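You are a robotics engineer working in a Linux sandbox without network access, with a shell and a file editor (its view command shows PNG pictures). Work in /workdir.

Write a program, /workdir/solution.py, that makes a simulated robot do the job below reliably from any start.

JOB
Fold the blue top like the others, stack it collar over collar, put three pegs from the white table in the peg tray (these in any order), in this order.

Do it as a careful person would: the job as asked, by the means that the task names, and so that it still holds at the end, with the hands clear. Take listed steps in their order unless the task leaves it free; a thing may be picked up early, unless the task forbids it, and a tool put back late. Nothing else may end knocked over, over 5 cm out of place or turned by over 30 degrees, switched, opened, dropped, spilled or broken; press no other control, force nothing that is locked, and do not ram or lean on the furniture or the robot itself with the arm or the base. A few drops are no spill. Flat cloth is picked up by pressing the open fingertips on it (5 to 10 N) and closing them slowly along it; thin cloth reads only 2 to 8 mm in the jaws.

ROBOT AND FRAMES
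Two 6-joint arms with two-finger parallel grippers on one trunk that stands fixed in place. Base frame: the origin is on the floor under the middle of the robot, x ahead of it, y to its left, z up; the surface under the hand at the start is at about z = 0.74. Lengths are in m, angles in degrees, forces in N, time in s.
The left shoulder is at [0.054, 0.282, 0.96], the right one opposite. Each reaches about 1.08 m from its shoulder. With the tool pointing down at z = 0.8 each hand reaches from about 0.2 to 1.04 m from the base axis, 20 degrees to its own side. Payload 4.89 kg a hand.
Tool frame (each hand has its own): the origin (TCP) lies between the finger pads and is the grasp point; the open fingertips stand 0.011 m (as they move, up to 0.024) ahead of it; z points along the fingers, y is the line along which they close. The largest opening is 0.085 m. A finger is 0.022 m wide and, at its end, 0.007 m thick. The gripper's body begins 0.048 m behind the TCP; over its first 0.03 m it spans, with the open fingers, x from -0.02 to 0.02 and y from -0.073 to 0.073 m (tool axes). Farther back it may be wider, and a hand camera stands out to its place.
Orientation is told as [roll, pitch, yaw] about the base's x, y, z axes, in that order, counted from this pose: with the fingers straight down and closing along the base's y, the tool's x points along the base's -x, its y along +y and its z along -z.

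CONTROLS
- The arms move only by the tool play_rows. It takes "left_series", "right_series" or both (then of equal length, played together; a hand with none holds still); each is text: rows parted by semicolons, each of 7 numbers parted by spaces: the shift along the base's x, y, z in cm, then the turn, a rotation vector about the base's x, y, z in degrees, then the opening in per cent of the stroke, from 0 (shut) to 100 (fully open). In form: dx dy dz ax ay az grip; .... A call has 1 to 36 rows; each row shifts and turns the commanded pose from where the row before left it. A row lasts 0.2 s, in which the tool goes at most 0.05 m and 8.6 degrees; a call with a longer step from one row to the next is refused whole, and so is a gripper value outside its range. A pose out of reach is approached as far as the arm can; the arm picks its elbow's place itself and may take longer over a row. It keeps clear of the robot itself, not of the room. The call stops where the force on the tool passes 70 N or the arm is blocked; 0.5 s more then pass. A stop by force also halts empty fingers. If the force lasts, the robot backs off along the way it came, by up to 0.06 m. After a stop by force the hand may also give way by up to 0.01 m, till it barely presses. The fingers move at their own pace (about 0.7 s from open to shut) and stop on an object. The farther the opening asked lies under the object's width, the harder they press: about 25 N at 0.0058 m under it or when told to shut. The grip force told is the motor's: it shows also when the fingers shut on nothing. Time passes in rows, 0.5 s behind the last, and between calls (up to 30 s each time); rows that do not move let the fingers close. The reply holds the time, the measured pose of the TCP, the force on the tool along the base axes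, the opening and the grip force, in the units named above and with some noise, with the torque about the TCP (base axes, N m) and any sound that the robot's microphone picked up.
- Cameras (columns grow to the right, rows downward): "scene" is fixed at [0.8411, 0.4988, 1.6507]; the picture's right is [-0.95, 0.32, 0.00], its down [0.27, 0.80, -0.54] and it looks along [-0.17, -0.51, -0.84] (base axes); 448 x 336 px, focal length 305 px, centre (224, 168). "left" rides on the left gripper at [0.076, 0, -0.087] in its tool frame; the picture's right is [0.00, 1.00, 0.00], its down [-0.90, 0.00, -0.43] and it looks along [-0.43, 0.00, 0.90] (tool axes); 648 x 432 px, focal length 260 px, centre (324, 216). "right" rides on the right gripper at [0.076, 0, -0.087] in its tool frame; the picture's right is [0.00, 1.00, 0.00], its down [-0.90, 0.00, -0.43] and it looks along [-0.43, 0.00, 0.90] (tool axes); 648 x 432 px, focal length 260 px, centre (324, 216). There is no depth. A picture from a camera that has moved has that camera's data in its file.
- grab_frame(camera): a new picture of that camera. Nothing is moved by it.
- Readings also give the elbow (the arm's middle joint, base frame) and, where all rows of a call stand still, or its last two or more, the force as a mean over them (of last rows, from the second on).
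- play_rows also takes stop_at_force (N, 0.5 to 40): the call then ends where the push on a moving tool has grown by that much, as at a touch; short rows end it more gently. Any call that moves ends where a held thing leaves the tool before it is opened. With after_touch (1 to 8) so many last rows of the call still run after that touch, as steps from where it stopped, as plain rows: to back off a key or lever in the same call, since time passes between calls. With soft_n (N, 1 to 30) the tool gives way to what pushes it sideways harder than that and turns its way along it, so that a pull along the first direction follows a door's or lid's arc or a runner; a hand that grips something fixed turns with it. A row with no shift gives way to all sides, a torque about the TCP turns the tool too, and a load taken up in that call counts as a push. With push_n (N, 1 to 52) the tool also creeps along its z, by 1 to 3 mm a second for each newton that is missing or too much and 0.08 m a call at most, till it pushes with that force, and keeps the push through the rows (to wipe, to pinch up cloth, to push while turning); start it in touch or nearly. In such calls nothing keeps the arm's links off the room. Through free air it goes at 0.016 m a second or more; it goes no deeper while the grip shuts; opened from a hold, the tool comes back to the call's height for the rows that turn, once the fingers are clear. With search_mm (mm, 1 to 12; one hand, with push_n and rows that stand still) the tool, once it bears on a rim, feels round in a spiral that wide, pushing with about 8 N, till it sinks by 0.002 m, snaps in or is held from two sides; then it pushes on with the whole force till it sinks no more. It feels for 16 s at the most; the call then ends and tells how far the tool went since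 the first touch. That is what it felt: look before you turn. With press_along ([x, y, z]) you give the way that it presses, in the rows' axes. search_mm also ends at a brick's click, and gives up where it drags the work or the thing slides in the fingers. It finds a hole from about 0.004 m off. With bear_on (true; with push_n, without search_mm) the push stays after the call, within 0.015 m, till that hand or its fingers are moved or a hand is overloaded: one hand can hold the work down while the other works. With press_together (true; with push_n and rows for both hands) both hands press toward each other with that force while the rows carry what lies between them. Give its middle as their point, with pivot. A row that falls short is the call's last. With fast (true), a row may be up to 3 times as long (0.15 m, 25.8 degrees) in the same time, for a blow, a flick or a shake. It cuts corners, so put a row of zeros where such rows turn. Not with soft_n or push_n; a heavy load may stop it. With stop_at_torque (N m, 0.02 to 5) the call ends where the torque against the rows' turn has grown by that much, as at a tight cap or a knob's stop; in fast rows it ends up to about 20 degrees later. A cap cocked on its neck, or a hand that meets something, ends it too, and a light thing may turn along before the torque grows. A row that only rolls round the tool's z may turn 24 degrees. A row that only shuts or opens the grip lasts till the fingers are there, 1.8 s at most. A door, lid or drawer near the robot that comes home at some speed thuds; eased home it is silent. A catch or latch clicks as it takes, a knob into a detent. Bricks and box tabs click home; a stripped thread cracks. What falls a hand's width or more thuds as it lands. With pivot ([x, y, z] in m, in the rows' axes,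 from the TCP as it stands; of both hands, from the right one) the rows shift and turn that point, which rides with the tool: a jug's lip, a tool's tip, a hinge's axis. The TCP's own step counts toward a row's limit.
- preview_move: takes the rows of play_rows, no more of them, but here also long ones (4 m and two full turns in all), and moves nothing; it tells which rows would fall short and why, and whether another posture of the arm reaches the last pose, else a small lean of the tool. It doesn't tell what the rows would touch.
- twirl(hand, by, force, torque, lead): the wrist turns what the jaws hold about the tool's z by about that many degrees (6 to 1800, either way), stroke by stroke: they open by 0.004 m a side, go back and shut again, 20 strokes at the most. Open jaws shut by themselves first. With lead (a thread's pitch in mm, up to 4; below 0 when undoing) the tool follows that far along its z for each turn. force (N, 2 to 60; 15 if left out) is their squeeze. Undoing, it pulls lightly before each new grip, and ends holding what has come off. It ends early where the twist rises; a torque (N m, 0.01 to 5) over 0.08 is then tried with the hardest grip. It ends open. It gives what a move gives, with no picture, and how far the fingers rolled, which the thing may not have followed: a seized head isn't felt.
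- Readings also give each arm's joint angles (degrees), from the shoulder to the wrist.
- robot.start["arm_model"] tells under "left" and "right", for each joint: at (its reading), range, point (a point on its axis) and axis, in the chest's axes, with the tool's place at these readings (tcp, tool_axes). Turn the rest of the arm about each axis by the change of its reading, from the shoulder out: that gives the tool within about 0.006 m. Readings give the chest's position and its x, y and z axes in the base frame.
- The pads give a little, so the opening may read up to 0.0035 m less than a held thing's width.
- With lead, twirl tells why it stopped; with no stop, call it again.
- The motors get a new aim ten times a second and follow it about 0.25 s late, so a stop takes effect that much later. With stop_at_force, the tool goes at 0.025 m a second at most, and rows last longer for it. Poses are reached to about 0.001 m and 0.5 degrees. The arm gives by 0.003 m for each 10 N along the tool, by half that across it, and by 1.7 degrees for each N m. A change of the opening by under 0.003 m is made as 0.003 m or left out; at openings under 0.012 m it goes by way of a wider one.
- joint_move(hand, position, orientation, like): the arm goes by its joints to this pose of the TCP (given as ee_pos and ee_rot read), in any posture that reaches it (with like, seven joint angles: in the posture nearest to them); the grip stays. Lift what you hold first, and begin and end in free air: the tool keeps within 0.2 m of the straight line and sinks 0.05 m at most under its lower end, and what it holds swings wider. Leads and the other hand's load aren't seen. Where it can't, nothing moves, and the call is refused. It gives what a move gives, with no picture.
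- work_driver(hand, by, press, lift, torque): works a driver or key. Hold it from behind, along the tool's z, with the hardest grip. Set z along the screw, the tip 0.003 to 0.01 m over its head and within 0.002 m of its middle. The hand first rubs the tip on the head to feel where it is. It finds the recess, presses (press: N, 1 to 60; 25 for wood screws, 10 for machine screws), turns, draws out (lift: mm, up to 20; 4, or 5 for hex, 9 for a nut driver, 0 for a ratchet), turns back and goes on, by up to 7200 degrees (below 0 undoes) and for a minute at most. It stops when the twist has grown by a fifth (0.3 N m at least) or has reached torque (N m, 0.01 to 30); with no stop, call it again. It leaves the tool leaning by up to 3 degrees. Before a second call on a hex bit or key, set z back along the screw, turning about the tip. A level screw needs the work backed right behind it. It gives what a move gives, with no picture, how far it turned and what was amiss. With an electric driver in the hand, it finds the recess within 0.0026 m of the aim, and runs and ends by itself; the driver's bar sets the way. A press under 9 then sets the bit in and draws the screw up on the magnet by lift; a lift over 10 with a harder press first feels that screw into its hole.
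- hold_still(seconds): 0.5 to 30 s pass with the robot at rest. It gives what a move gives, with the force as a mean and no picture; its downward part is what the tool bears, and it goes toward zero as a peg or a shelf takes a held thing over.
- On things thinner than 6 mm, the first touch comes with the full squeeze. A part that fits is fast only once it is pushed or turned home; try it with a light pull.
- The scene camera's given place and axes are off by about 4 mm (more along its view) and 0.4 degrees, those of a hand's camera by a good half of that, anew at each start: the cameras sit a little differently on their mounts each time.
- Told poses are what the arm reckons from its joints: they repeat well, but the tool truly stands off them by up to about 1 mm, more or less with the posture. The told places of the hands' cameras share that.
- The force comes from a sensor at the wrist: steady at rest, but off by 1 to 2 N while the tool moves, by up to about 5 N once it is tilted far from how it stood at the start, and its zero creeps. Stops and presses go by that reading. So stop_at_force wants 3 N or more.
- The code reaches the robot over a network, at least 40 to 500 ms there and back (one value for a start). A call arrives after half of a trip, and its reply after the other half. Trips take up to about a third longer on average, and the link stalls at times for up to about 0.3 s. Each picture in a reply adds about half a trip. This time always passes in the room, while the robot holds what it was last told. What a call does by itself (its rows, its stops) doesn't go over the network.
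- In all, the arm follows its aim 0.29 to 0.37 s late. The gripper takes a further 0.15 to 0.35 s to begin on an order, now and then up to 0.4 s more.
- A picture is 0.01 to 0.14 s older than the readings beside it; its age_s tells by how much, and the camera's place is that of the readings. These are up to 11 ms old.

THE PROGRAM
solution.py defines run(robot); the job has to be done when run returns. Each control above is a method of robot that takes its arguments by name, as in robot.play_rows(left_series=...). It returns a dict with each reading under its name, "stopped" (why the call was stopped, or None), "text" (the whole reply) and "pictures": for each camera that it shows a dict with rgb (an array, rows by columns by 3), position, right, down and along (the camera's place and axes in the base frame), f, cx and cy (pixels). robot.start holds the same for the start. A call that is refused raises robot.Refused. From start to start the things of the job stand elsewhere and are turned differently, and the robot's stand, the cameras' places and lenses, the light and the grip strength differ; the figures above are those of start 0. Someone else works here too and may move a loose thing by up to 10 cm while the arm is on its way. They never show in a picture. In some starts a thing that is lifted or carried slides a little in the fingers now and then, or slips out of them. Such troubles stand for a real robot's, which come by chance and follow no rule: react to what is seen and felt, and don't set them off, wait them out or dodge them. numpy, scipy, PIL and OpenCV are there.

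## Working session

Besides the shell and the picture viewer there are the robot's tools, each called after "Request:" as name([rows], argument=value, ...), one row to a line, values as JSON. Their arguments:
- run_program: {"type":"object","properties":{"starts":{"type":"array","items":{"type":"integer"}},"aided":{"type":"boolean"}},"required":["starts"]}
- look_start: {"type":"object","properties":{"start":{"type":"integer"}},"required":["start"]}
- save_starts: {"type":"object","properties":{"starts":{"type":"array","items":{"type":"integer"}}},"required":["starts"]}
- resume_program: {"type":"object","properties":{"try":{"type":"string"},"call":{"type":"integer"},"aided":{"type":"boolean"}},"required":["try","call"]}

Start 0 reads:
t: 0.0
left_ee_pos: [0.5618, 0.2634, 1.0389]
left_ee_rot: [0.0, 0.0, 0.0]
left_force: [0.0, 0.0, 0.0]
left_moment: [0.0, 0.0, 0.0]
left_grip_width: 0.0852
left_finger_force: 0.1
left_joint angles: [2.5, 4.0, 0.0, 101.2, 105.3, 90.0, 2.5]
left_elbow: [0.0899, 0.412, 1.3839]
right_ee_pos: [0.5849, -0.2706, 1.0536]
right_ee_rot: [0.0, 0.0, 0.0]
right_force: [0.0, 0.0, 0.0]
right_moment: [0.0, 0.0, 0.0]
right_grip_width: 0.0852
right_finger_force: 0.1
right_joint angles: [1.7, 6.4, 0.0, 96.4, 102.8, 90.0, 1.7]
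right_elbow: [0.1068, -0.4121, 1.3823]
chest position: [0.0001, -0.0001, 0.96]
chest axes: [[1.0, -0.0002, 0.0], [0.0002, 1.0, 0.0], [0.0, 0.0, 1.0]]
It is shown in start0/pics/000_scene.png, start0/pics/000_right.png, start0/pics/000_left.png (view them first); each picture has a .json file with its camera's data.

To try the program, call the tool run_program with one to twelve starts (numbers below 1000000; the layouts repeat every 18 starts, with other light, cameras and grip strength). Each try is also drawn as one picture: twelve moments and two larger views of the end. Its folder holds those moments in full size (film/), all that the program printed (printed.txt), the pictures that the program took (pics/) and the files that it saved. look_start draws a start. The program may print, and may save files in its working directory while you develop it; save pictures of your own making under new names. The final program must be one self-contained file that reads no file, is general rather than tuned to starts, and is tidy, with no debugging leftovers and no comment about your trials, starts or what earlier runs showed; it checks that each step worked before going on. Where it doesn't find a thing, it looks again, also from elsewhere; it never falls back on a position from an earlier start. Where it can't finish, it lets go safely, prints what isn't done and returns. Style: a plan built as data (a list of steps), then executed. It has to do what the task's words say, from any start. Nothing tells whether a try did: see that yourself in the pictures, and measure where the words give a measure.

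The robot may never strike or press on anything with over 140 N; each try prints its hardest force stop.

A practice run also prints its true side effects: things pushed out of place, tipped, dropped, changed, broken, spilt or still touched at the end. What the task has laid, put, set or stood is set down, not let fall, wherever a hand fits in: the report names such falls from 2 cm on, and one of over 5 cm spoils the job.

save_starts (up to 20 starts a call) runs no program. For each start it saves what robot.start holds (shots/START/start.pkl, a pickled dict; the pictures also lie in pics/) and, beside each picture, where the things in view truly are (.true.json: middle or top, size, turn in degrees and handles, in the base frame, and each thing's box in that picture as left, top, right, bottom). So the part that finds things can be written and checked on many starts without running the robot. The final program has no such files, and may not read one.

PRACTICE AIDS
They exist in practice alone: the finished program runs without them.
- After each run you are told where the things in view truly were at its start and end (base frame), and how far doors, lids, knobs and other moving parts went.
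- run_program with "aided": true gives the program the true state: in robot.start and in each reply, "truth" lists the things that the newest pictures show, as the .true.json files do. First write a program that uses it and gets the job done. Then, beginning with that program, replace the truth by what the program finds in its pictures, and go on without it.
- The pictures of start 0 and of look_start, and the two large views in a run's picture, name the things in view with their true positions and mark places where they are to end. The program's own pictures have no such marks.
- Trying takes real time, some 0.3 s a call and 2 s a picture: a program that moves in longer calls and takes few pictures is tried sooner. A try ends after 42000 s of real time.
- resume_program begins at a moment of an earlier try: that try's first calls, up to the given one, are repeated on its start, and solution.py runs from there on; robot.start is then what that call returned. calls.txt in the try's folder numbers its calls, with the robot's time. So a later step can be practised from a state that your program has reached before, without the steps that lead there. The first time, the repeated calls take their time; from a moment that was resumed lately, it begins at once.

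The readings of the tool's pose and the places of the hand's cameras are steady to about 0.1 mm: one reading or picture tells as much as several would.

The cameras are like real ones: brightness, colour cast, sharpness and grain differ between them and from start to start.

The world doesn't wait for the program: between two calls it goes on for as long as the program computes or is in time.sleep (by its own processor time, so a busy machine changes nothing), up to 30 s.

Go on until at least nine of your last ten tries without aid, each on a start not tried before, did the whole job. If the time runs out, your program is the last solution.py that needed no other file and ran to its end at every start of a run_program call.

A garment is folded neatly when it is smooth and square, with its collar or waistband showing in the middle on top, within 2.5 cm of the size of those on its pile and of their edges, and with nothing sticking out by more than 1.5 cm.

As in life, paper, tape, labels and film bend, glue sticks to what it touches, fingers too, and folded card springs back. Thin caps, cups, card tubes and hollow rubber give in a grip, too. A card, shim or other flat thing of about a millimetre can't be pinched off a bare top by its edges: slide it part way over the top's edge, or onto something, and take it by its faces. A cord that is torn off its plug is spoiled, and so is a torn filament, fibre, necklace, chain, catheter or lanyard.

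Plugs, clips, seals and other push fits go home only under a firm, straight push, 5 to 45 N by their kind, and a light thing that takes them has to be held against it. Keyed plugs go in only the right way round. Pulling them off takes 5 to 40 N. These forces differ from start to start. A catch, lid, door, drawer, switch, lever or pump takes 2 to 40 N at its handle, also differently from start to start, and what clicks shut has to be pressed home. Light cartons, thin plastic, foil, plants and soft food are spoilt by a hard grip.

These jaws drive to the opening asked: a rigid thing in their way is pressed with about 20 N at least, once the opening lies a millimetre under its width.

```bash
cd /workdir && ls -laR . | head -50 && for f in start0/pics/*.json; do echo $f; cat $f; echo; done; nproc; free -g; python3 -c "import numpy, scipy, cv2, PIL; print(numpy.__version__, scipy.__version__, cv2.__version__, PIL.__version__)"; python3 --version; pip list 2>/dev/null
```

```text
.:
total 16
drwxr-xr-x  4 agent agent 4096 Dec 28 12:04 .
drwxr-xr-x 22 root  root  4096 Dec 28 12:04 ..
drwxr-xr-x  2 agent agent 4096 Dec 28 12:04 pics
drwxr-xr-x  3 agent agent 4096 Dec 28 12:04 start0

./pics:
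total 8
drwxr-xr-x 2 agent agent 4096 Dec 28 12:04 .
drwxr-xr-x 4 agent agent 4096 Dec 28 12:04 ..

./start0:
total 12
drwxr-xr-x 3 agent agent 4096 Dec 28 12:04 .
drwxr-xr-x 4 agent agent 4096 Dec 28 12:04 ..
drwxr-xr-x 2 agent agent 4096 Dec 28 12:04 pics

./start0/pics:
total 1080
drwxr-xr-x 2 agent agent   4096 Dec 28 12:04 .
drwxr-xr-x 3 agent agent   4096 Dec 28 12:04 ..
-rw-r--r-- 1 agent agent    196 Jan  1  1970 000_left.json
-rw-r--r-- 1 agent agent 413159 Jan  1  1970 000_left.png
-rw-r--r-- 1 agent agent    196 Jan  1  1970 000_right.json
-rw-r--r-- 1 agent agent 419064 Jan  1  1970 000_right.png
-rw-r--r-- 1 agent agent    198 Jan  1  1970 000_scene.json
-rw-r--r-- 1 agent agent 247496 Jan  1  1970 000_scene.png
start0/pics/000_left.json
{"position": [0.4857, 0.2639, 1.1253], "right": [0.0007, 1.0, -0.001], "down": [0.9018, -0.0002, 0.4323], "along": [0.4323, -0.0012, -0.9018], "f": 260.1, "cx": 324.0, "cy": 216.0, "age_s": 0.109}
start0/pics/000_right.json
{"position": [0.5093, -0.2701, 1.14], "right": [0.0012, 1.0, -0.0007], "down": [0.9024, -0.0008, 0.4309], "along": [0.4309, -0.0011, -0.9024], "f": 260.1, "cx": 324.0, "cy": 216.0, "age_s": 0.122}
start0/pics/000_scene.json
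{"position": [0.8411, 0.4988, 1.6507], "right": [-0.9484, 0.3172, 0.0], "down": [0.2667, 0.7973, -0.5414], "along": [-0.1717, -0.5135, -0.8407], "f": 304.7, "cx": 224.0, "cy": 168.0, "age_s": 0.121}
2
               total        used        free      shared  buff/cache   available
Mem:               3           0           3           0           0           3
Swap:              0           0           0
2.3.5 1.16.1 4.12.0 12.3.0
Python 3.13.15
```

View /workdir/start0/pics/000_scene.png

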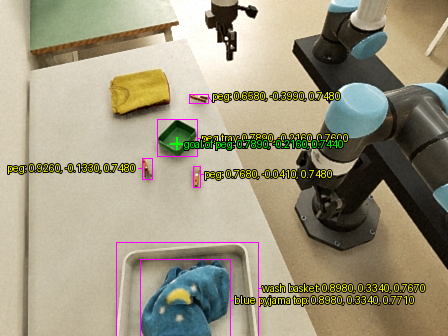

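View /workdir/start0/pics/000_right.png

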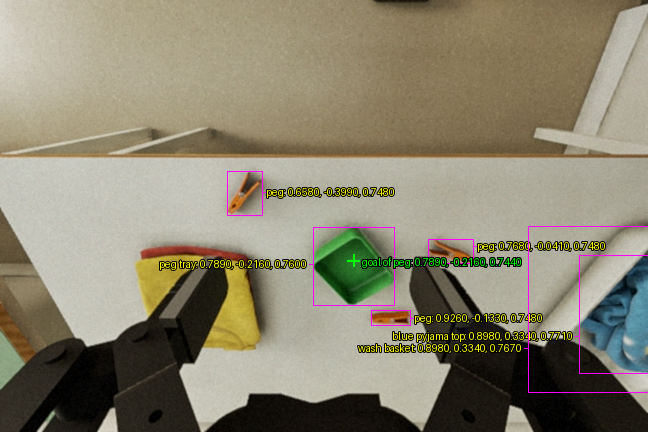

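View /workdir/start0/pics/000_left.png

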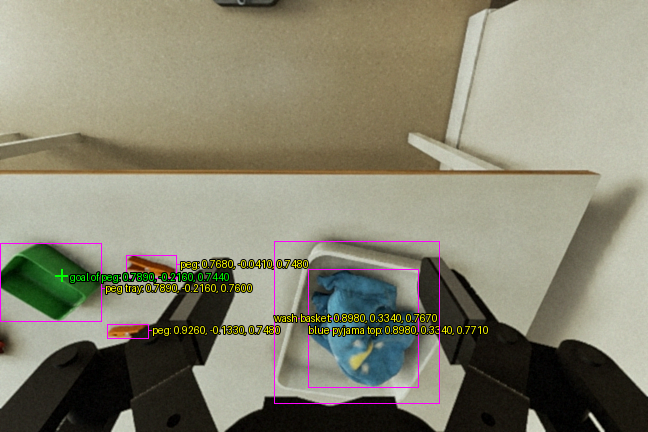

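Request:
save_starts(starts=[0,1,2,3,4,5,6,7,8,9,10,11,12,13,14,15,16,17])

```text
shots/0: start.pkl, pics/000_scene.true.json, pics/000_right.true.json, pics/000_left.true.json
shots/1: start.pkl, pics/000_scene.true.json, pics/000_right.true.json, pics/000_left.true.json
shots/2: start.pkl, pics/000_scene.true.json, pics/000_right.true.json, pics/000_left.true.json
shots/3: start.pkl, pics/000_scene.true.json, pics/000_right.true.json, pics/000_left.true.json
shots/4: start.pkl, pics/000_scene.true.json, pics/000_right.true.json, pics/000_left.true.json
shots/5: start.pkl, pics/000_scene.true.json, pics/000_right.true.json, pics/000_left.true.json
shots/6: start.pkl, pics/000_scene.true.json, pics/000_right.true.json, pics/000_left.true.json
shots/7: start.pkl, pics/000_scene.true.json, pics/000_right.true.json, pics/000_left.true.json
shots/8: start.pkl, pics/000_scene.true.json, pics/000_right.true.json, pics/000_left.true.json
shots/9: start.pkl, pics/000_scene.true.json, pics/000_right.true.json, pics/000_left.true.json
shots/10: start.pkl, pics/000_scene.true.json, pics/000_right.true.json, pics/000_left.true.json
shots/11: start.pkl, pics/000_scene.true.json, pics/000_right.true.json, pics/000_left.true.json
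shots/12: start.pkl, pics/000_scene.true.json, pics/000_right.true.json, pics/000_left.true.json
shots/13: start.pkl, pics/000_scene.true.json, pics/000_right.true.json, pics/000_left.true.json
shots/14: start.pkl, pics/000_scene.true.json, pics/000_right.true.json, pics/000_left.true.json
shots/15: start.pkl, pics/000_scene.true.json, pics/000_right.true.json, pics/000_left.true.json
shots/16: start.pkl, pics/000_scene.true.json, pics/000_right.true.json, pics/000_left.true.json
shots/17: start.pkl, pics/000_scene.true.json, pics/000_right.true.json, pics/000_left.true.json
```

Request:
look_start(start=1)

```text
t: 0.0
left_ee_pos: [0.5098, 0.233, 1.0463]
left_ee_rot: [0.0, 0.0, 0.0]
left_force: [0.0, 0.0, 0.0]
left_moment: [0.0, 0.0, 0.0]
left_grip_width: 0.0851
left_finger_force: 0.0
left_joint angles: [6.6, -1.6, 0.0, 105.8, 104.2, 90.0, 6.6]
left_elbow: [0.0481, 0.4139, 1.3849]
right_ee_pos: [0.6833, -0.2675, 1.0361]
right_ee_rot: [0.0, -0.1, 0.0]
right_force: [0.0, 0.0, 0.0]
right_moment: [0.0, 0.0, 0.0]
right_grip_width: 0.0851
right_finger_force: 0.0
right_joint angles: [1.7, 19.8, 0.0, 82.2, 102.1, 90.0, 1.7]
right_elbow: [0.204, -0.4091, 1.3599]
chest position: [-0.0003, -0.0001, 0.9601]
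chest axes: [[1.0, -0.0002, 0.0], [0.0002, 1.0, 0.0], [0.0, 0.0, 1.0]]
pictures: runs/002_start1/pics/000_scene.png, runs/002_start1/pics/000_right.png, runs/002_start1/pics/000_left.png
```

```bash
cd /workdir && ls shots/0 shots/0/pics; cat shots/0/pics/*.true.json; python3 -c "
import pickle
d=pickle.load(open('shots/0/start.pkl','rb'))
for k,v in d.items():
    if k=='pictures':
        for c,p in v.items(): print(c,{kk:(vv.shape if hasattr(vv,'shape') and vv.size>10 else vv) for kk,vv in p.items()})
    else: print(k,repr(v))
"
python3 -c "
from PIL import Image
ims=[Image.open(f'shots/{i}/pics/000_scene.png') for i in range(18)]
for k in range(2):
    W=Image.new('RGB',(448*3,336*3))
    for j in range(9): W.paste(ims[k*9+j],((j%3)*448,(j//3)*336))
    W.save(f'pics/scenes{k}.png')
"
```

```text
shots/0:
pics
start.pkl

shots/0/pics:
000_left.json
000_left.png
000_left.true.json
000_right.json
000_right.png
000_right.true.json
000_scene.json
000_scene.png
000_scene.true.json
{"time_s": 0.0, "things": [{"name": "blue pyjama top", "centre": [0.898, 0.334, 0.771], "corners": [[1.004, 0.419, 0.774], [0.875, 0.442, 0.755], [0.784, 0.253, 0.749], [0.926, 0.238, 0.755]], "top_z": 0.826, "own_corners": [[0.822, 0.246, 0.746], [0.936, 0.314, 0.746], [0.906, 0.325, 0.75], [0.801, 0.316, 0.745]], "lies_open": 0.22, "neck": [0.928, 0.396, 0.748], "box": [308, 269, 418, 387]}, {"name": "peg", "centre": [0.658, -0.399, 0.748], "size": [0.022, 0.076, 0.016], "yaw": -128.0, "tilt": 0, "foot_top_z": [0.74, 0.756]}, {"name": "pot", "top": [0.789, -0.216, 0.744], "size": [0.114, 0.094], "yaw": 38.0}, {"name": "peg", "centre": [0.926, -0.133, 0.748], "size": [0.022, 0.076, 0.016], "yaw": -178.0, "tilt": 0, "foot_top_z": [0.74, 0.756], "box": [107, 324, 148, 338]}, {"name": "peg", "centre":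 [0.768, -0.041, 0.748], "size": [0.022, 0.076, 0.016], "yaw": -19.0, "tilt": 0, "foot_top_z": [0.74, 0.756], "box": [126, 255, 176, 278]}, {"name": "peg tray", "centre": [0.789, -0.216, 0.76], "size": [0.12, 0.1, 0.04], "yaw": 38.0, "tilt": 0, "foot_top_z": [0.74, 0.78], "box": [0, 243, 101, 321]}, {"name": "wash basket", "centre": [0.898, 0.334, 0.767], "size": [0.34, 0.27, 0.055], "yaw": -14.0, "tilt": 0, "foot_top_z": [0.74, 0.795], "box": [274, 241, 439, 403]}]}{"time_s": 0.0, "things": [{"name": "blue pyjama top", "centre": [0.898, 0.334, 0.771], "corners": [[1.004, 0.419, 0.774], [0.875, 0.442, 0.755], [0.784, 0.253, 0.749], [0.926, 0.238, 0.755]], "top_z": 0.826, "own_corners": [[0.822, 0.246, 0.746], [0.936, 0.314, 0.746], [0.906, 0.325, 0.75], [0.801, 0.316, 0.745]], "lies_open": 0.22, "neck": [0.928, 0.396, 0.748], "box": [579, 255, 648, 373]}, {"name": "peg", "centre": [0.658, -0.399, 0.748], "size": [0.022, 0.076, 0.016], "yaw": -128.0, "tilt": 0, "foot_top_z": [0.74, 0.756], "box": [227, 171, 262, 215]}, {"name": "pot", "top": [0.789, -0.216, 0.744], "size": [0.114, 0.094], "yaw": 38.0}, {"name": "peg", "centre": [0.926, -0.133, 0.748], "size": [0.022, 0.076, 0.016], "yaw": -178.0, "tilt": 0, "foot_top_z": [0.74, 0.756], "box": [371, 310, 410, 325]}, {"name": "peg", "centre": [0.768, -0.041, 0.748], "size": [0.022, 0.076, 0.016], "yaw": -19.0, "tilt": 0, "foot_top_z": [0.74, 0.756], "box": [428, 239, 473, 263]}, {"name": "peg tray", "centre": [0.789, -0.216, 0.76], "size": [0.12, 0.1, 0.04], "yaw": 38.0, "tilt": 0, "foot_top_z": [0.74, 0.78], "box": [313, 227, 394, 305]}, {"name": "wash basket", "centre": [0.898, 0.334, 0.767], "size": [0.34, 0.27, 0.055], "yaw": -14.0, "tilt": 0, "foot_top_z": [0.74, 0.795], "box": [528, 226, 648, 392]}]}{"time_s": 0.0, "things":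 [{"name": "blue pyjama top", "centre": [0.898, 0.334, 0.771], "corners": [[1.004, 0.419, 0.774], [0.875, 0.442, 0.755], [0.784, 0.253, 0.749], [0.926, 0.238, 0.755]], "top_z": 0.826, "own_corners": [[0.822, 0.246, 0.746], [0.936, 0.314, 0.746], [0.906, 0.325, 0.75], [0.801, 0.316, 0.745]], "lies_open": 0.22, "neck": [0.928, 0.396, 0.748], "box": [140, 259, 230, 336]}, {"name": "peg", "centre": [0.658, -0.399, 0.748], "size": [0.022, 0.076, 0.016], "yaw": -128.0, "tilt": 0, "foot_top_z": [0.74, 0.756], "box": [189, 94, 208, 103]}, {"name": "pot", "top": [0.789, -0.216, 0.744], "size": [0.114, 0.094], "yaw": 38.0}, {"name": "peg", "centre": [0.926, -0.133, 0.748], "size": [0.022, 0.076, 0.016], "yaw": -178.0, "tilt": 0, "foot_top_z": [0.74, 0.756], "box": [142, 158, 152, 179]}, {"name": "peg", "centre": [0.768, -0.041, 0.748], "size": [0.022, 0.076, 0.016], "yaw": -19.0, "tilt": 0, "foot_top_z": [0.74, 0.756], "box": [193, 166, 200, 187]}, {"name": "peg tray", "centre": [0.789, -0.216, 0.76], "size": [0.12, 0.1, 0.04], "yaw": 38.0, "tilt": 0, "foot_top_z": [0.74, 0.78], "box": [157, 119, 197, 156]}, {"name": "wash basket", "centre": [0.898, 0.334, 0.767], "size": [0.34, 0.27, 0.055], "yaw": -14.0, "tilt": 0, "foot_top_z": [0.74, 0.795], "box": [116, 242, 258, 336]}]}stopped None
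text 't: 0.0\nleft_ee_pos: [0.5618, 0.2634, 1.0389]\nleft_ee_rot: [0.0, 0.0, 0.0]\nleft_force: [0.0, 0.0, 0.0]\nleft_moment: [0.0, 0.0, 0.0]\nleft_grip_width: 0.0852\nleft_finger_force: 0.1\nleft_joint angles: [2.5, 4.0, 0.0, 101.2, 105.3, 90.0, 2.5]\nleft_elbow: [0.0899, 0.412, 1.3839]\nright_ee_pos: [0.5849, -0.2706, 1.0536]\nright_ee_rot: [0.0, 0.0, 0.0]\nright_force: [0.0, 0.0, 0.0]\nright_moment: [0.0, 0.0, 0.0]\nright_grip_width: 0.0852\nright_finger_force: 0.1\nright_joint angles: [1.7, 6.4, 0.0, 96.4, 102.8, 90.0, 1.7]\nright_elbow: [0.1068, -0.4121, 1.3823]\nchest position: [0.0001, -0.0001, 0.96]\nchest axes: [[1.0, -0.0002, 0.0], [0.0002, 1.0, 0.0], [0.0, 0.0, 1.0]]'
t 0.0
left_ee_pos [0.5618, 0.2634, 1.0389]
left_ee_rot [0.0, 0.0, 0.0]
left_force [0.0, 0.0, 0.0]
left_moment [0.0, 0.0, 0.0]
left_grip_width 0.0852
left_finger_force 0.1
left_joint angles [2.5, 4.0, 0.0, 101.2, 105.3, 90.0, 2.5]
left_elbow [0.0899, 0.412, 1.3839]
right_ee_pos [0.5849, -0.2706, 1.0536]
right_ee_rot [0.0, 0.0, 0.0]
right_force [0.0, 0.0, 0.0]
right_moment [0.0, 0.0, 0.0]
right_grip_width 0.0852
right_finger_force 0.1
right_joint angles [1.7, 6.4, 0.0, 96.4, 102.8, 90.0, 1.7]
right_elbow [0.1068, -0.4121, 1.3823]
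chest position [0.0001, -0.0001, 0.96]
chest axes [[1.0, -0.0002, 0.0], [0.0002, 1.0, 0.0], [0.0, 0.0, 1.0]]
scene {'position': array([0.8411, 0.4988, 1.6507]), 'right': array([-0.9484,  0.3172,  0.    ]), 'down': array([ 0.2667,  0.7973, -0.5414]), 'along': array([-0.1717, -0.5135, -0.8407]), 'f': 304.7, 'cx': 224.0, 'cy': 168.0, 'age_s': 0.121, 'rgb': (336, 448, 3)}
right {'position': array([ 0.5093, -0.2701,  1.14  ]), 'right': array([ 1.2e-03,  1.0e+00, -7.0e-04]), 'down': array([ 9.024e-01, -8.000e-04,  4.309e-01]), 'along': array([ 0.4309, -0.0011, -0.9024]), 'f': 260.1, 'cx': 324.0, 'cy': 216.0, 'age_s': 0.122, 'rgb': (432, 648, 3)}
left {'position': array([0.4857, 0.2639, 1.1253]), 'right': array([ 7.e-04,  1.e+00, -1.e-03]), 'down': array([ 9.018e-01, -2.000e-04,  4.323e-01]), 'along': array([ 0.4323, -0.0012, -0.9018]), 'f': 260.1, 'cx': 324.0, 'cy': 216.0, 'age_s': 0.109, 'rgb': (432, 648, 3)}
arm_model {'left': {'at': [2.52, 4.03, 0.0, 101.23, 105.29, 89.98, 2.51], 'range': [[-170.0, 170.0], [-95.0, 112.0], [0.0, 0.0], [2.0, 164.0], [-66.0, 273.0], [-170.0, 170.0], [-175.0, 175.0]], 'point': [[0.06, 0.42, 0.0], [0.0539, 0.2821, 0.0], [0.0539, 0.2821, 0.0], [0.0895, 0.4117, 0.424], [0.4673, 0.3951, 0.3208], [0.4617, 0.2682, 0.3208], [0.5617, 0.2637, 0.2208]], 'axis': [[0.0, 0.0, -1.0], [0.044, 0.999, 0.0], [0.0, 0.0, 0.0], [0.044, 0.999, 0.0], [-0.044, -0.999, 0.0], [0.999, -0.044, 0.0006], [-0.0005, 0.0004, 1.0]], 'slides': [False, False, False, False, False, False, False], 'tcp': [0.5618, 0.2637, 0.0788], 'tool_axes': [[-1.0, 0.0002, -0.0005], [0.0002, 1.0, -0.0004], [0.0005, -0.0004, -1.0]]}, 'right': {'at': [1.71, 6.39, 0.0, 96.42, 102.78, 90.01, 1.73], 'range': [[-170.0, 170.0], [-95.0, 112.0], [0.0, 0.0], [2.0, 164.0], [-66.0, 273.0], [-170.0, 170.0], [-175.0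, 175.0]], 'point': [[0.06, -0.42, 0.0], [0.0559, -0.2821, 0.0], [0.0559, -0.2821, 0.0], [0.107, -0.4116, 0.4224], [0.4891, -0.4002, 0.3355], [0.4853, -0.2732, 0.3355], [0.5852, -0.2702, 0.2354]], 'axis': [[0.0, 0.0, 1.0], [-0.0299, 0.9996, 0.0], [0.0, 0.0, 0.0], [-0.0299, 0.9996, 0.0], [0.0299, -0.9996, 0.0], [-0.9996, -0.0299, 0.0004], [-0.0004, -0.0001, -1.0]], 'slides': [False, False, False, False, False, False, False], 'tcp': [0.5852, -0.2703, 0.0934], 'tool_axes': [[-1.0, 0.0003, 0.0004], [0.0003, 1.0, -0.0001], [-0.0004, -0.0001, -1.0]]}}
```

View /workdir/pics/scenes0.png

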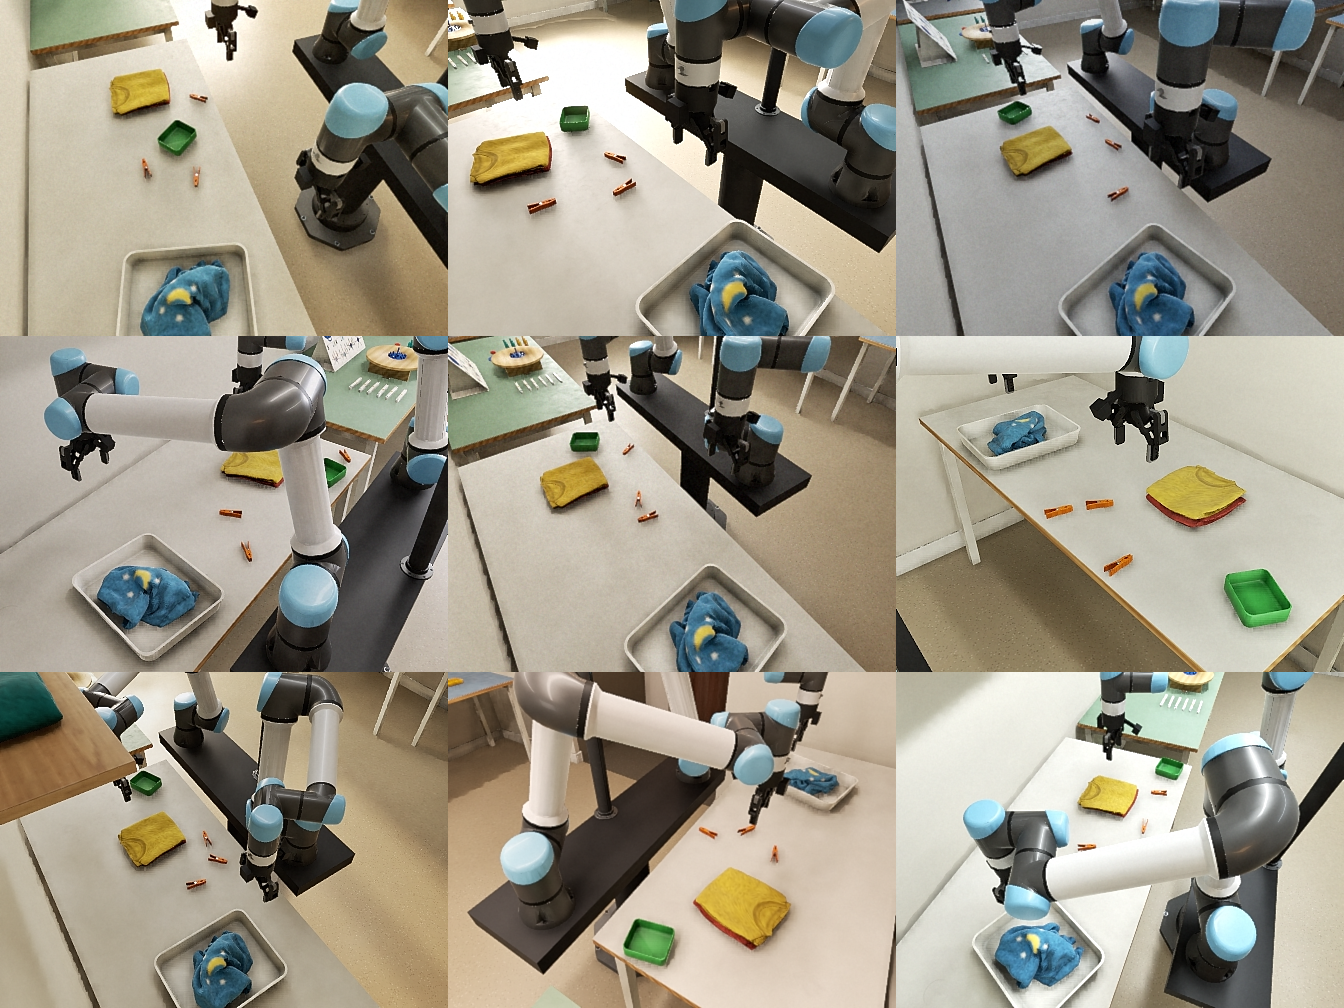

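View /workdir/pics/scenes1.png

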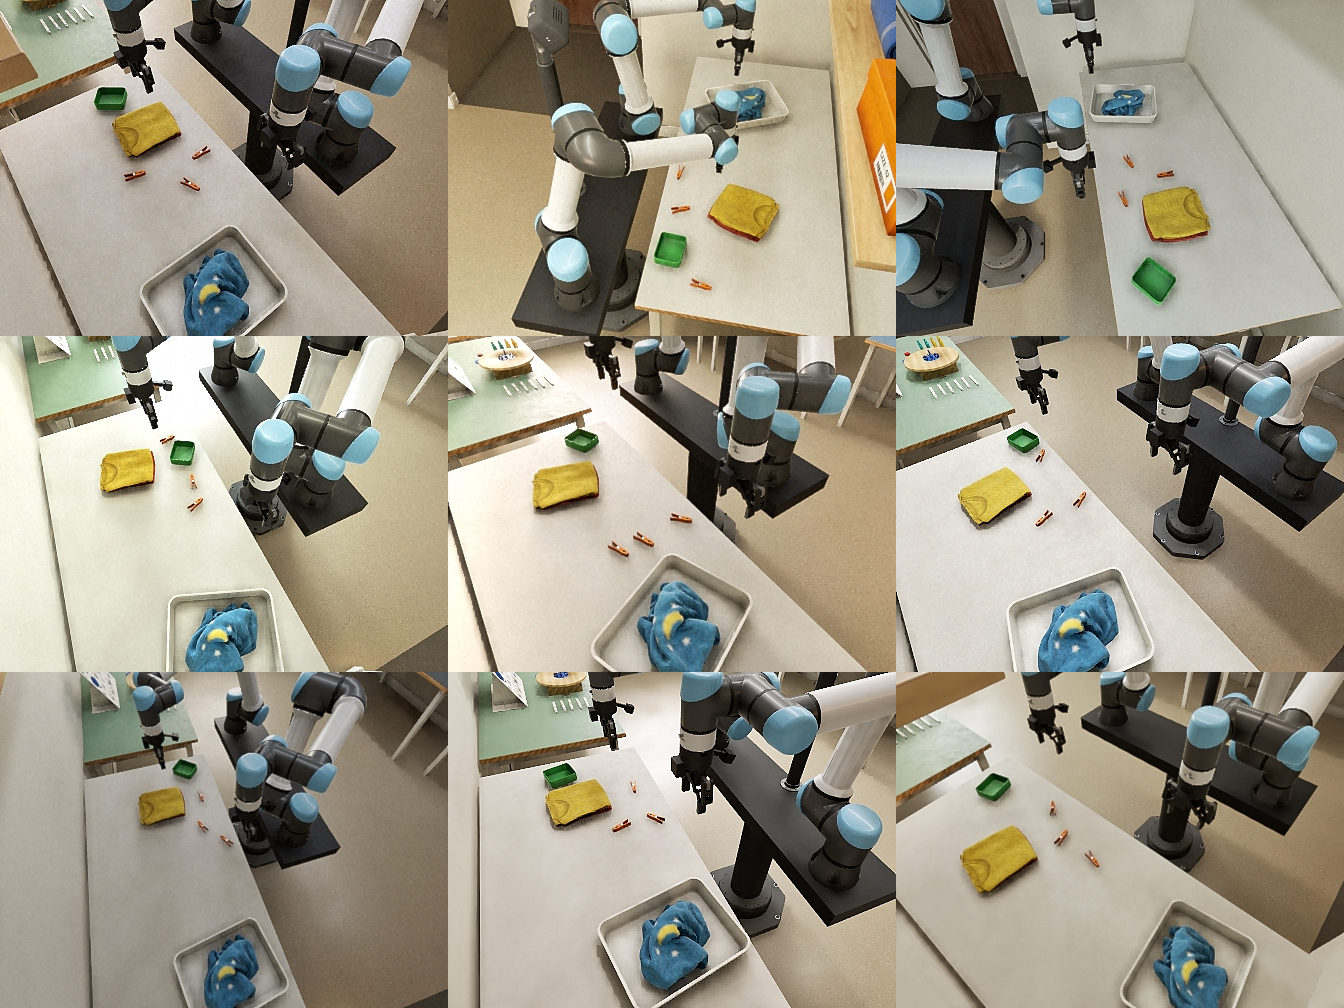

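```bash
cd /workdir && python3 -c "
import json,pickle,numpy as np
for i in range(18):
    th={}
    for c in ['scene','left','right']:
        d=json.load(open(f'shots/{i}/pics/000_{c}.true.json'))
        for t in d['things']:
            th[(t['name'],tuple(t.get('centre',t.get('top'))))]=t
    s=pickle.load(open(f'shots/{i}/start.pkl','rb'))
    print('---',i,s['left_ee_pos'],s['right_ee_pos'], s['scene']['position'] if 'scene' in s else s['pictures']['scene']['position'])
    for k,t in th.items():
        if k[0]=='pot': continue
        t=dict(t); t.pop('box',None); t.pop('foot_top_z',None); t.pop('tilt',None)
        if k[0] in('peg','peg tray','wash basket'): print('  ',k[0],t['centre'],t['yaw'], t['size'] if k[0]!='peg' else '')
        else: print('  ',t)
"
python3 -c "
from PIL import Image
for c in ['left','right']:
  ims=[Image.open(f'shots/{i}/pics/000_{c}.png') for i in range(18)]
  for k in range(2):
    W=Image.new('RGB',(648*3,432*3))
    for j in range(9): W.paste(ims[k*9+j],((j%3)*648,(j//3)*432))
    W.save(f'pics/{c}{k}.png')
"
```

```text
--- 0 [0.5618, 0.2634, 1.0389] [0.5849, -0.2706, 1.0536] [0.8411 0.4988 1.6507]
   {'name': 'blue pyjama top', 'centre': [0.898, 0.334, 0.771], 'corners': [[1.004, 0.419, 0.774], [0.875, 0.442, 0.755], [0.784, 0.253, 0.749], [0.926, 0.238, 0.755]], 'top_z': 0.826, 'own_corners': [[0.822, 0.246, 0.746], [0.936, 0.314, 0.746], [0.906, 0.325, 0.75], [0.801, 0.316, 0.745]], 'lies_open': 0.22, 'neck': [0.928, 0.396, 0.748]}
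   peg [0.658, -0.399, 0.748] -128.0 
   peg [0.926, -0.133, 0.748] -178.0 
   peg [0.768, -0.041, 0.748] -19.0 
   peg tray [0.789, -0.216, 0.76] 38.0 [0.12, 0.1, 0.04]
   wash basket [0.898, 0.334, 0.767] -14.0 [0.34, 0.27, 0.055]
--- 1 [0.5098, 0.233, 1.0463] [0.6833, -0.2675, 1.0361] [0.9027 0.6346 1.465 ]
   {'name': 'blue pyjama top', 'centre': [0.548, 0.42, 0.771], 'corners': [[0.604, 0.337, 0.755], [0.623, 0.533, 0.774], [0.493, 0.515, 0.755], [0.465, 0.308, 0.749]], 'top_z': 0.826, 'own_corners': [[0.503, 0.312, 0.746], [0.591, 0.413, 0.746], [0.559, 0.414, 0.75], [0.461, 0.372, 0.745]], 'lies_open': 0.21, 'neck': [0.557, 0.488, 0.748]}
   peg [0.732, -0.132, 0.748] 78.0 
   peg [0.518, -0.043, 0.748] -86.0 
   peg [0.459, -0.184, 0.748] -156.0 
   {'name': 'folded pyjama top', 'centre': [0.72, -0.38, 0.771], 'size': [0.215, 0.244, 0.021], 'yaw': -111.0}
   {'name': 'folded pyjama top', 'centre': [0.715, -0.385, 0.75], 'size': [0.215, 0.244, 0.021], 'yaw': -113.0}
   wash basket [0.548, 0.42, 0.767] 4.0 [0.34, 0.27, 0.055]
   peg tray [0.45, -0.461, 0.76] 56.0 [0.12, 0.1, 0.04]
--- 2 [0.4412, 0.6445, 1.0921] [0.5595, 0.0304, 1.0274] [0.7467 0.9719 1.4991]
   {'name': 'blue pyjama top', 'centre': [0.521, 0.725, 0.771], 'corners': [[0.59, 0.652, 0.755], [0.577, 0.849, 0.774], [0.452, 0.81, 0.755], [0.458, 0.601, 0.749]], 'top_z': 0.826, 'own_corners': [[0.494, 0.612, 0.746], [0.565, 0.725, 0.746], [0.533, 0.721, 0.75], [0.444, 0.664, 0.745]], 'lies_open': 0.22, 'neck': [0.519, 0.794, 0.748]}
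   peg [0.259, -0.065, 0.748] 15.0 
   peg [0.279, 0.137, 0.748] -161.0 
   peg [0.394, 0.375, 0.748] 95.0 
   {'name': 'folded pyjama top', 'centre': [0.553, 0.031, 0.771], 'size': [0.215, 0.244, 0.021], 'yaw': -85.0}
   {'name': 'folded pyjama top', 'centre': [0.555, 0.026, 0.75], 'size': [0.215, 0.244, 0.021], 'yaw': -87.0}
   wash basket [0.522, 0.725, 0.767] 13.0 [0.34, 0.27, 0.055]
   peg tray [0.54, -0.272, 0.76] 23.0 [0.12, 0.1, 0.04]
--- 3 [0.6761, 0.4334, 1.0768] [0.5509, -0.1049, 1.05] [-0.1559  1.0296  1.7603]
   {'name': 'blue pyjama top', 'centre': [0.483, 0.48, 0.771], 'corners': [[0.584, 0.571, 0.774], [0.453, 0.585, 0.755], [0.375, 0.391, 0.749], [0.517, 0.385, 0.755]], 'top_z': 0.826, 'own_corners': [[0.413, 0.386, 0.746], [0.523, 0.462, 0.746], [0.492, 0.471, 0.75], [0.387, 0.455, 0.745]], 'lies_open': 0.21, 'neck': [0.509, 0.543, 0.748]}
   peg [0.358, 0.174, 0.748] 46.0 
   peg [0.501, 0.058, 0.748] -64.0 
   peg [0.328, -0.486, 0.748] 47.0 
   {'name': 'folded pyjama top', 'centre': [0.569, -0.218, 0.771], 'size': [0.215, 0.244, 0.021], 'yaw': -77.0}
   {'name': 'folded pyjama top', 'centre': [0.572, -0.219, 0.75], 'size': [0.215, 0.244, 0.021], 'yaw': -80.0}
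   wash basket [0.483, 0.479, 0.767] -10.0 [0.34, 0.27, 0.055]
   peg tray [0.333, -0.322, 0.76] 81.0 [0.12, 0.1, 0.04]
--- 4 [0.3577, 0.5272, 1.0739] [0.472, 0.0436, 1.0164] [0.8165 0.9577 1.5765]
   {'name': 'blue pyjama top', 'centre': [0.589, 0.789, 0.771], 'corners': [[0.654, 0.712, 0.755], [0.652, 0.91, 0.774], [0.524, 0.878, 0.755], [0.519, 0.669, 0.749]], 'top_z': 0.826, 'own_corners': [[0.556, 0.677, 0.746], [0.633, 0.787, 0.746], [0.601, 0.784, 0.75], [0.508, 0.732, 0.745]], 'lies_open': 0.21, 'neck': [0.591, 0.858, 0.748]}
   peg [0.363, -0.054, 0.748] -60.0 
   peg [0.494, 0.336, 0.748] -97.0 
   peg [0.475, 0.239, 0.748] 147.0 
   {'name': 'folded pyjama top', 'centre': [0.647, 0.028, 0.771], 'size': [0.215, 0.244, 0.021], 'yaw': -91.0}
   {'name': 'folded pyjama top', 'centre': [0.644, 0.019, 0.75], 'size': [0.215, 0.244, 0.021], 'yaw': -94.0}
   peg tray [0.503, -0.197, 0.76] -33.0 [0.12, 0.1, 0.04]
--- 5 [0.6111, 0.2055, 1.0398] [0.6275, -0.3019, 1.0568] [ 0.1109 -0.8727  1.4686]
   {'name': 'blue pyjama top', 'centre': [0.743, 0.411, 0.771], 'corners': [[0.831, 0.514, 0.774], [0.7, 0.512, 0.755], [0.648, 0.309, 0.749], [0.789, 0.321, 0.755]], 'top_z': 0.826, 'own_corners': [[0.686, 0.309, 0.746], [0.785, 0.398, 0.746], [0.753, 0.403, 0.75], [0.652, 0.373, 0.745]], 'lies_open': 0.22, 'neck': [0.761, 0.477, 0.748]}
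   peg [0.617, -0.015, 0.748] -107.0 
   peg [0.607, -0.279, 0.748] -89.0 
   peg [0.721, -0.06, 0.748] -121.0 
   wash basket [0.743, 0.41, 0.767] -3.0 [0.34, 0.27, 0.055]
   peg tray [0.752, -0.551, 0.76] -118.0 [0.12, 0.1, 0.04]
   {'name': 'folded pyjama top', 'centre': [0.948, -0.205, 0.771], 'size': [0.215, 0.244, 0.021], 'yaw': -88.0}
--- 6 [0.3931, 0.5812, 1.0433] [0.56, 0.0248, 1.057] [0.7924 1.0175 1.9739]
   {'name': 'blue pyjama top', 'centre': [0.552, 0.636, 0.771], 'corners': [[0.603, 0.549, 0.755], [0.634, 0.744, 0.774], [0.503, 0.734, 0.755], [0.462, 0.529, 0.749]], 'top_z': 0.826, 'own_corners': [[0.5, 0.531, 0.746], [0.594, 0.626, 0.746], [0.562, 0.629, 0.75], [0.462, 0.593, 0.745]], 'lies_open': 0.21, 'neck': [0.565, 0.703, 0.748]}
   peg [0.449, 0.308, 0.748] 75.0 
   peg [0.303, 0.14, 0.748] 165.0 
   peg [0.32, 0.259, 0.748] 38.0 
   {'name': 'folded pyjama top', 'centre': [0.495, 0.033, 0.771], 'size': [0.215, 0.244, 0.021], 'yaw': -86.0}
   {'name': 'folded pyjama top', 'centre': [0.495, 0.027, 0.75], 'size': [0.215, 0.244, 0.021], 'yaw': -89.0}
   wash basket [0.552, 0.635, 0.767] 1.0 [0.34, 0.27, 0.055]
--- 7 [0.4441, 0.4786, 1.023] [0.4726, 0.0411, 1.0029] [ 0.6414 -0.7098  1.5633]
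   {'name': 'blue pyjama top', 'centre': [0.502, 0.694, 0.771], 'corners': [[0.608, 0.778, 0.774], [0.479, 0.801, 0.755], [0.389, 0.612, 0.749], [0.53, 0.597, 0.755]], 'top_z': 0.826, 'own_corners': [[0.426, 0.605, 0.746], [0.541, 0.673, 0.746], [0.511, 0.684, 0.75], [0.405, 0.674, 0.745]], 'lies_open': 0.21, 'neck': [0.531, 0.755, 0.748]}
   peg [0.527, 0.183, 0.748] 17.0 
   peg [0.272, 0.159, 0.748] 85.0 
   peg [0.394, 0.252, 0.748] -29.0 
   {'name': 'folded pyjama top', 'centre': [0.516, -0.089, 0.771], 'size': [0.215, 0.244, 0.021], 'yaw': -98.0}
   {'name': 'folded pyjama top', 'centre': [0.513, -0.104, 0.75], 'size': [0.215, 0.244, 0.021], 'yaw': -101.0}
   wash basket [0.502, 0.693, 0.767] -14.0 [0.34, 0.27, 0.055]
--- 8 [0.6064, 0.4935, 1.0128] [0.556, -0.0691, 1.0751] [0.2304 0.7606 1.7306]
   {'name': 'blue pyjama top', 'centre': [0.563, 0.582, 0.771], 'corners': [[0.684, 0.644, 0.774], [0.561, 0.692, 0.755], [0.436, 0.524, 0.749], [0.572, 0.482, 0.755]], 'top_z': 0.826, 'own_corners': [[0.472, 0.51, 0.746], [0.597, 0.555, 0.746], [0.57, 0.571, 0.75], [0.464, 0.582, 0.745]], 'lies_open': 0.21, 'neck': [0.604, 0.637, 0.748]}
   peg [0.406, -0.255, 0.748] -73.0 
   peg [0.41, -0.035, 0.748] 9.0 
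   peg [0.595, 0.148, 0.748] 114.0 
   wash basket [0.563, 0.581, 0.767] -25.0 [0.34, 0.27, 0.055]
   {'name': 'folded pyjama top', 'centre': [0.616, -0.138, 0.771], 'size': [0.215, 0.244, 0.021], 'yaw': -89.0}
   {'name': 'folded pyjama top', 'centre': [0.614, -0.146, 0.75], 'size': [0.215, 0.244, 0.021], 'yaw': -91.0}
--- 9 [0.4182, 0.4412, 1.0766] [0.5604, -0.0228, 1.0567] [0.8126 0.7451 1.7474]
   {'name': 'blue pyjama top', 'centre': [0.712, 0.567, 0.771], 'corners': [[0.763, 0.48, 0.755], [0.793, 0.675, 0.774], [0.662, 0.665, 0.755], [0.623, 0.459, 0.749]], 'top_z': 0.826, 'own_corners': [[0.661, 0.462, 0.746], [0.754, 0.557, 0.746], [0.722, 0.56, 0.75], [0.623, 0.524, 0.745]], 'lies_open': 0.21, 'neck': [0.725, 0.634, 0.748]}
   peg [0.705, 0.059, 0.748] 73.0 
   peg [0.564, 0.212, 0.748] 22.0 
   peg [0.457, 0.118, 0.748] -88.0 
   {'name': 'folded pyjama top', 'centre': [0.57, -0.097, 0.771], 'size': [0.215, 0.244, 0.021], 'yaw': -95.0}
   {'name': 'folded pyjama top', 'centre': [0.567, -0.109, 0.75], 'size': [0.215, 0.244, 0.021], 'yaw': -97.0}
   peg tray [0.609, -0.334, 0.76] -36.0 [0.12, 0.1, 0.04]
--- 10 [0.4853, 0.5111, 1.1044] [0.4712, 0.0536, 1.0172] [ 0.4939 -1.0869  2.2226]
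   {'name': 'blue pyjama top', 'centre': [0.546, 0.681, 0.771], 'corners': [[0.627, 0.621, 0.755], [0.577, 0.812, 0.774], [0.461, 0.751, 0.755], [0.507, 0.546, 0.749]], 'top_z': 0.826, 'own_corners': [[0.54, 0.564, 0.746], [0.588, 0.688, 0.746], [0.558, 0.678, 0.75], [0.481, 0.606, 0.745]], 'lies_open': 0.21, 'neck': [0.531, 0.747, 0.748]}
   peg [0.464, -0.298, 0.748] -100.0 
   peg [0.302, 0.211, 0.748] 176.0 
   peg [0.339, 0.018, 0.748] -69.0 
   {'name': 'folded pyjama top', 'centre': [0.588, 0.047, 0.771], 'size': [0.215, 0.244, 0.021], 'yaw': -107.0}
   {'name': 'folded pyjama top', 'centre': [0.584, 0.039, 0.75], 'size': [0.215, 0.244, 0.021], 'yaw': -110.0}
   peg tray [0.333, -0.184, 0.76] -94.0 [0.12, 0.1, 0.04]
   wash basket [0.546, 0.68, 0.767] 24.0 [0.34, 0.27, 0.055]
--- 11 [0.6448, 0.2718, 1.0806] [0.5499, -0.2715, 1.0056] [ 0.5935 -0.762   1.6731]
   {'name': 'blue pyjama top', 'centre': [0.814, 0.394, 0.771], 'corners': [[0.917, 0.482, 0.774], [0.787, 0.501, 0.755], [0.704, 0.309, 0.749], [0.846, 0.299, 0.755]], 'top_z': 0.826, 'own_corners': [[0.741, 0.303, 0.746], [0.853, 0.376, 0.746], [0.823, 0.385, 0.75], [0.718, 0.372, 0.745]], 'lies_open': 0.21, 'neck': [0.841, 0.457, 0.748]}
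   peg [0.908, -0.103, 0.748] 92.0 
   peg [0.703, -0.193, 0.748] -171.0 
   peg [0.765, -0.001, 0.748] -163.0 
   wash basket [0.814, 0.394, 0.767] -12.0 [0.34, 0.27, 0.055]
   peg tray [0.74, -0.529, 0.76] -50.0 [0.12, 0.1, 0.04]
   {'name': 'folded pyjama top', 'centre': [0.887, -0.299, 0.771], 'size': [0.215, 0.244, 0.021], 'yaw': -89.0}
   {'name': 'folded pyjama top', 'centre': [0.885, -0.307, 0.75], 'size': [0.215, 0.244, 0.021], 'yaw': -91.0}
--- 12 [0.3974, 0.5108, 1.0714] [0.5593, 0.037, 1.0813] [0.6435 0.8044 1.7414]
   {'name': 'blue pyjama top', 'centre': [0.615, 0.742, 0.771], 'corners': [[0.731, 0.813, 0.774], [0.605, 0.851, 0.755], [0.492, 0.675, 0.749], [0.631, 0.642, 0.755]], 'top_z': 0.826, 'own_corners': [[0.529, 0.663, 0.746], [0.651, 0.717, 0.746], [0.622, 0.732, 0.75], [0.516, 0.735, 0.745]], 'lies_open': 0.22, 'neck': [0.652, 0.799, 0.748]}
   peg [0.502, 0.231, 0.748] 109.0 
   peg [0.489, -0.172, 0.748] 99.0 
   peg [0.47, 0.118, 0.748] 168.0 
   peg tray [0.455, -0.045, 0.76] -122.0 [0.12, 0.1, 0.04]
   {'name': 'folded pyjama top', 'centre': [0.718, -0.057, 0.771], 'size': [0.215, 0.244, 0.021], 'yaw': -103.0}
   {'name': 'folded pyjama top', 'centre': [0.714, -0.068, 0.75], 'size': [0.215, 0.244, 0.021], 'yaw': -105.0}
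--- 13 [0.4344, 0.6015, 1.009] [0.474, 0.0278, 1.1109] [0.8808 0.9721 1.5664]
   {'name': 'blue pyjama top', 'centre': [0.669, 0.686, 0.771], 'corners': [[0.748, 0.624, 0.755], [0.706, 0.817, 0.774], [0.588, 0.76, 0.755], [0.624, 0.554, 0.749]], 'top_z': 0.826, 'own_corners': [[0.658, 0.57, 0.746], [0.712, 0.692, 0.746], [0.681, 0.684, 0.75], [0.601, 0.614, 0.745]], 'lies_open': 0.21, 'neck': [0.657, 0.754, 0.748]}
   peg [0.43, 0.381, 0.748] 39.0 
   peg [0.666, 0.375, 0.748] 20.0 
   peg [0.582, 0.387, 0.748] 20.0 
   wash basket [0.669, 0.686, 0.767] 22.0 [0.34, 0.27, 0.055]
   {'name': 'folded pyjama top', 'centre': [0.692, 0.007, 0.771], 'size': [0.215, 0.244, 0.021], 'yaw': -107.0}
   {'name': 'folded pyjama top', 'centre': [0.687, -0.002, 0.75], 'size': [0.215, 0.244, 0.021], 'yaw': -109.0}
   peg tray [0.521, -0.231, 0.76] -65.0 [0.12, 0.1, 0.04]
--- 14 [0.5691, 0.2355, 1.0616] [0.6881, -0.3263, 1.0043] [1.0446 0.6638 1.6236]
   {'name': 'blue pyjama top', 'centre': [0.98, 0.384, 0.771], 'corners': [[1.088, 0.466, 0.774], [0.959, 0.492, 0.755], [0.864, 0.306, 0.749], [1.005, 0.287, 0.755]], 'top_z': 0.826, 'own_corners': [[0.901, 0.298, 0.746], [1.017, 0.363, 0.746], [0.988, 0.375, 0.75], [0.882, 0.368, 0.745]], 'lies_open': 0.21, 'neck': [1.011, 0.445, 0.748]}
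   peg [0.713, -0.041, 0.748] 119.0 
   peg [0.872, -0.043, 0.748] -69.0 
   peg [0.717, -0.367, 0.748] 134.0 
   peg tray [0.739, -0.497, 0.76] -74.0 [0.12, 0.1, 0.04]
   {'name': 'folded pyjama top', 'centre': [0.972, -0.248, 0.771], 'size': [0.215, 0.244, 0.021], 'yaw': -82.0}
   {'name': 'folded pyjama top', 'centre': [0.975, -0.251, 0.75], 'size': [0.215, 0.244, 0.021], 'yaw': -85.0}
--- 15 [0.3493, 0.4939, 1.0785] [0.5604, 0.0069, 1.0298] [0.553  0.9179 1.7963]
   {'name': 'blue pyjama top', 'centre': [0.522, 0.878, 0.771], 'corners': [[0.584, 0.799, 0.755], [0.588, 0.997, 0.774], [0.46, 0.969, 0.755], [0.448, 0.76, 0.749]], 'top_z': 0.826, 'own_corners': [[0.485, 0.767, 0.746], [0.565, 0.874, 0.746], [0.533, 0.873, 0.75], [0.439, 0.824, 0.745]], 'lies_open': 0.21, 'neck': [0.526, 0.947, 0.748]}
   peg [0.405, 0.022, 0.748] 1.0 
   peg [0.361, 0.331, 0.748] -151.0 
   peg [0.452, 0.214, 0.748] -159.0 
   {'name': 'folded pyjama top', 'centre': [0.626, 0.034, 0.771], 'size': [0.215, 0.244, 0.021], 'yaw': -91.0}
   {'name': 'folded pyjama top', 'centre': [0.623, 0.024, 0.75], 'size': [0.215, 0.244, 0.021], 'yaw': -93.0}
   peg tray [0.446, -0.194, 0.76] -43.0 [0.12, 0.1, 0.04]
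--- 16 [0.4933, 0.2662, 1.1073] [0.5861, -0.2296, 1.0202] [0.7805 0.8345 1.6258]
   {'name': 'blue pyjama top', 'centre': [0.612, 0.435, 0.771], 'corners': [[0.676, 0.357, 0.755], [0.676, 0.555, 0.774], [0.548, 0.525, 0.755], [0.54, 0.315, 0.749]], 'top_z': 0.826, 'own_corners': [[0.577, 0.324, 0.746], [0.655, 0.432, 0.746], [0.623, 0.43, 0.75], [0.53, 0.379, 0.745]], 'lies_open': 0.21, 'neck': [0.615, 0.503, 0.748]}
   peg [0.618, -0.074, 0.748] -71.0 
   peg [0.482, -0.07, 0.748] -141.0 
   peg [0.501, -0.29, 0.748] -12.0 
   {'name': 'folded pyjama top', 'centre': [0.744, -0.254, 0.771], 'size': [0.215, 0.244, 0.021], 'yaw': -83.0}
   {'name': 'folded pyjama top', 'centre': [0.747, -0.258, 0.75], 'size': [0.215, 0.244, 0.021], 'yaw': -85.0}
   peg tray [0.782, -0.466, 0.76] 14.0 [0.12, 0.1, 0.04]
   wash basket [0.612, 0.435, 0.767] 9.0 [0.34, 0.27, 0.055]
--- 17 [0.6035, 0.3147, 1.065] [0.6076, -0.2221, 1.0404] [1.1279 0.5283 1.7032]
   {'name': 'blue pyjama top', 'centre': [0.833, 0.54, 0.771], 'corners': [[0.894, 0.46, 0.755], [0.902, 0.657, 0.774], [0.773, 0.632, 0.755], [0.757, 0.423, 0.749]], 'top_z': 0.826, 'own_corners': [[0.794, 0.43, 0.746], [0.876, 0.535, 0.746], [0.844, 0.534, 0.75], [0.749, 0.487, 0.745]], 'lies_open': 0.21, 'neck': [0.838, 0.608, 0.748]}
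   peg [0.728, 0.061, 0.748] -14.0 
   peg [0.652, -0.237, 0.748] 137.0 
   peg [0.732, -0.098, 0.748] 104.0 
   peg tray [0.74, -0.513, 0.76] -165.0 [0.12, 0.1, 0.04]
   {'name': 'folded pyjama top', 'centre': [0.95, -0.195, 0.771], 'size': [0.215, 0.244, 0.021], 'yaw': -100.0}
   {'name': 'folded pyjama top', 'centre': [0.946, -0.209, 0.75], 'size': [0.215, 0.244, 0.021], 'yaw': -103.0}
   wash basket [0.833, 0.539, 0.767] 7.0 [0.34, 0.27, 0.055]
```

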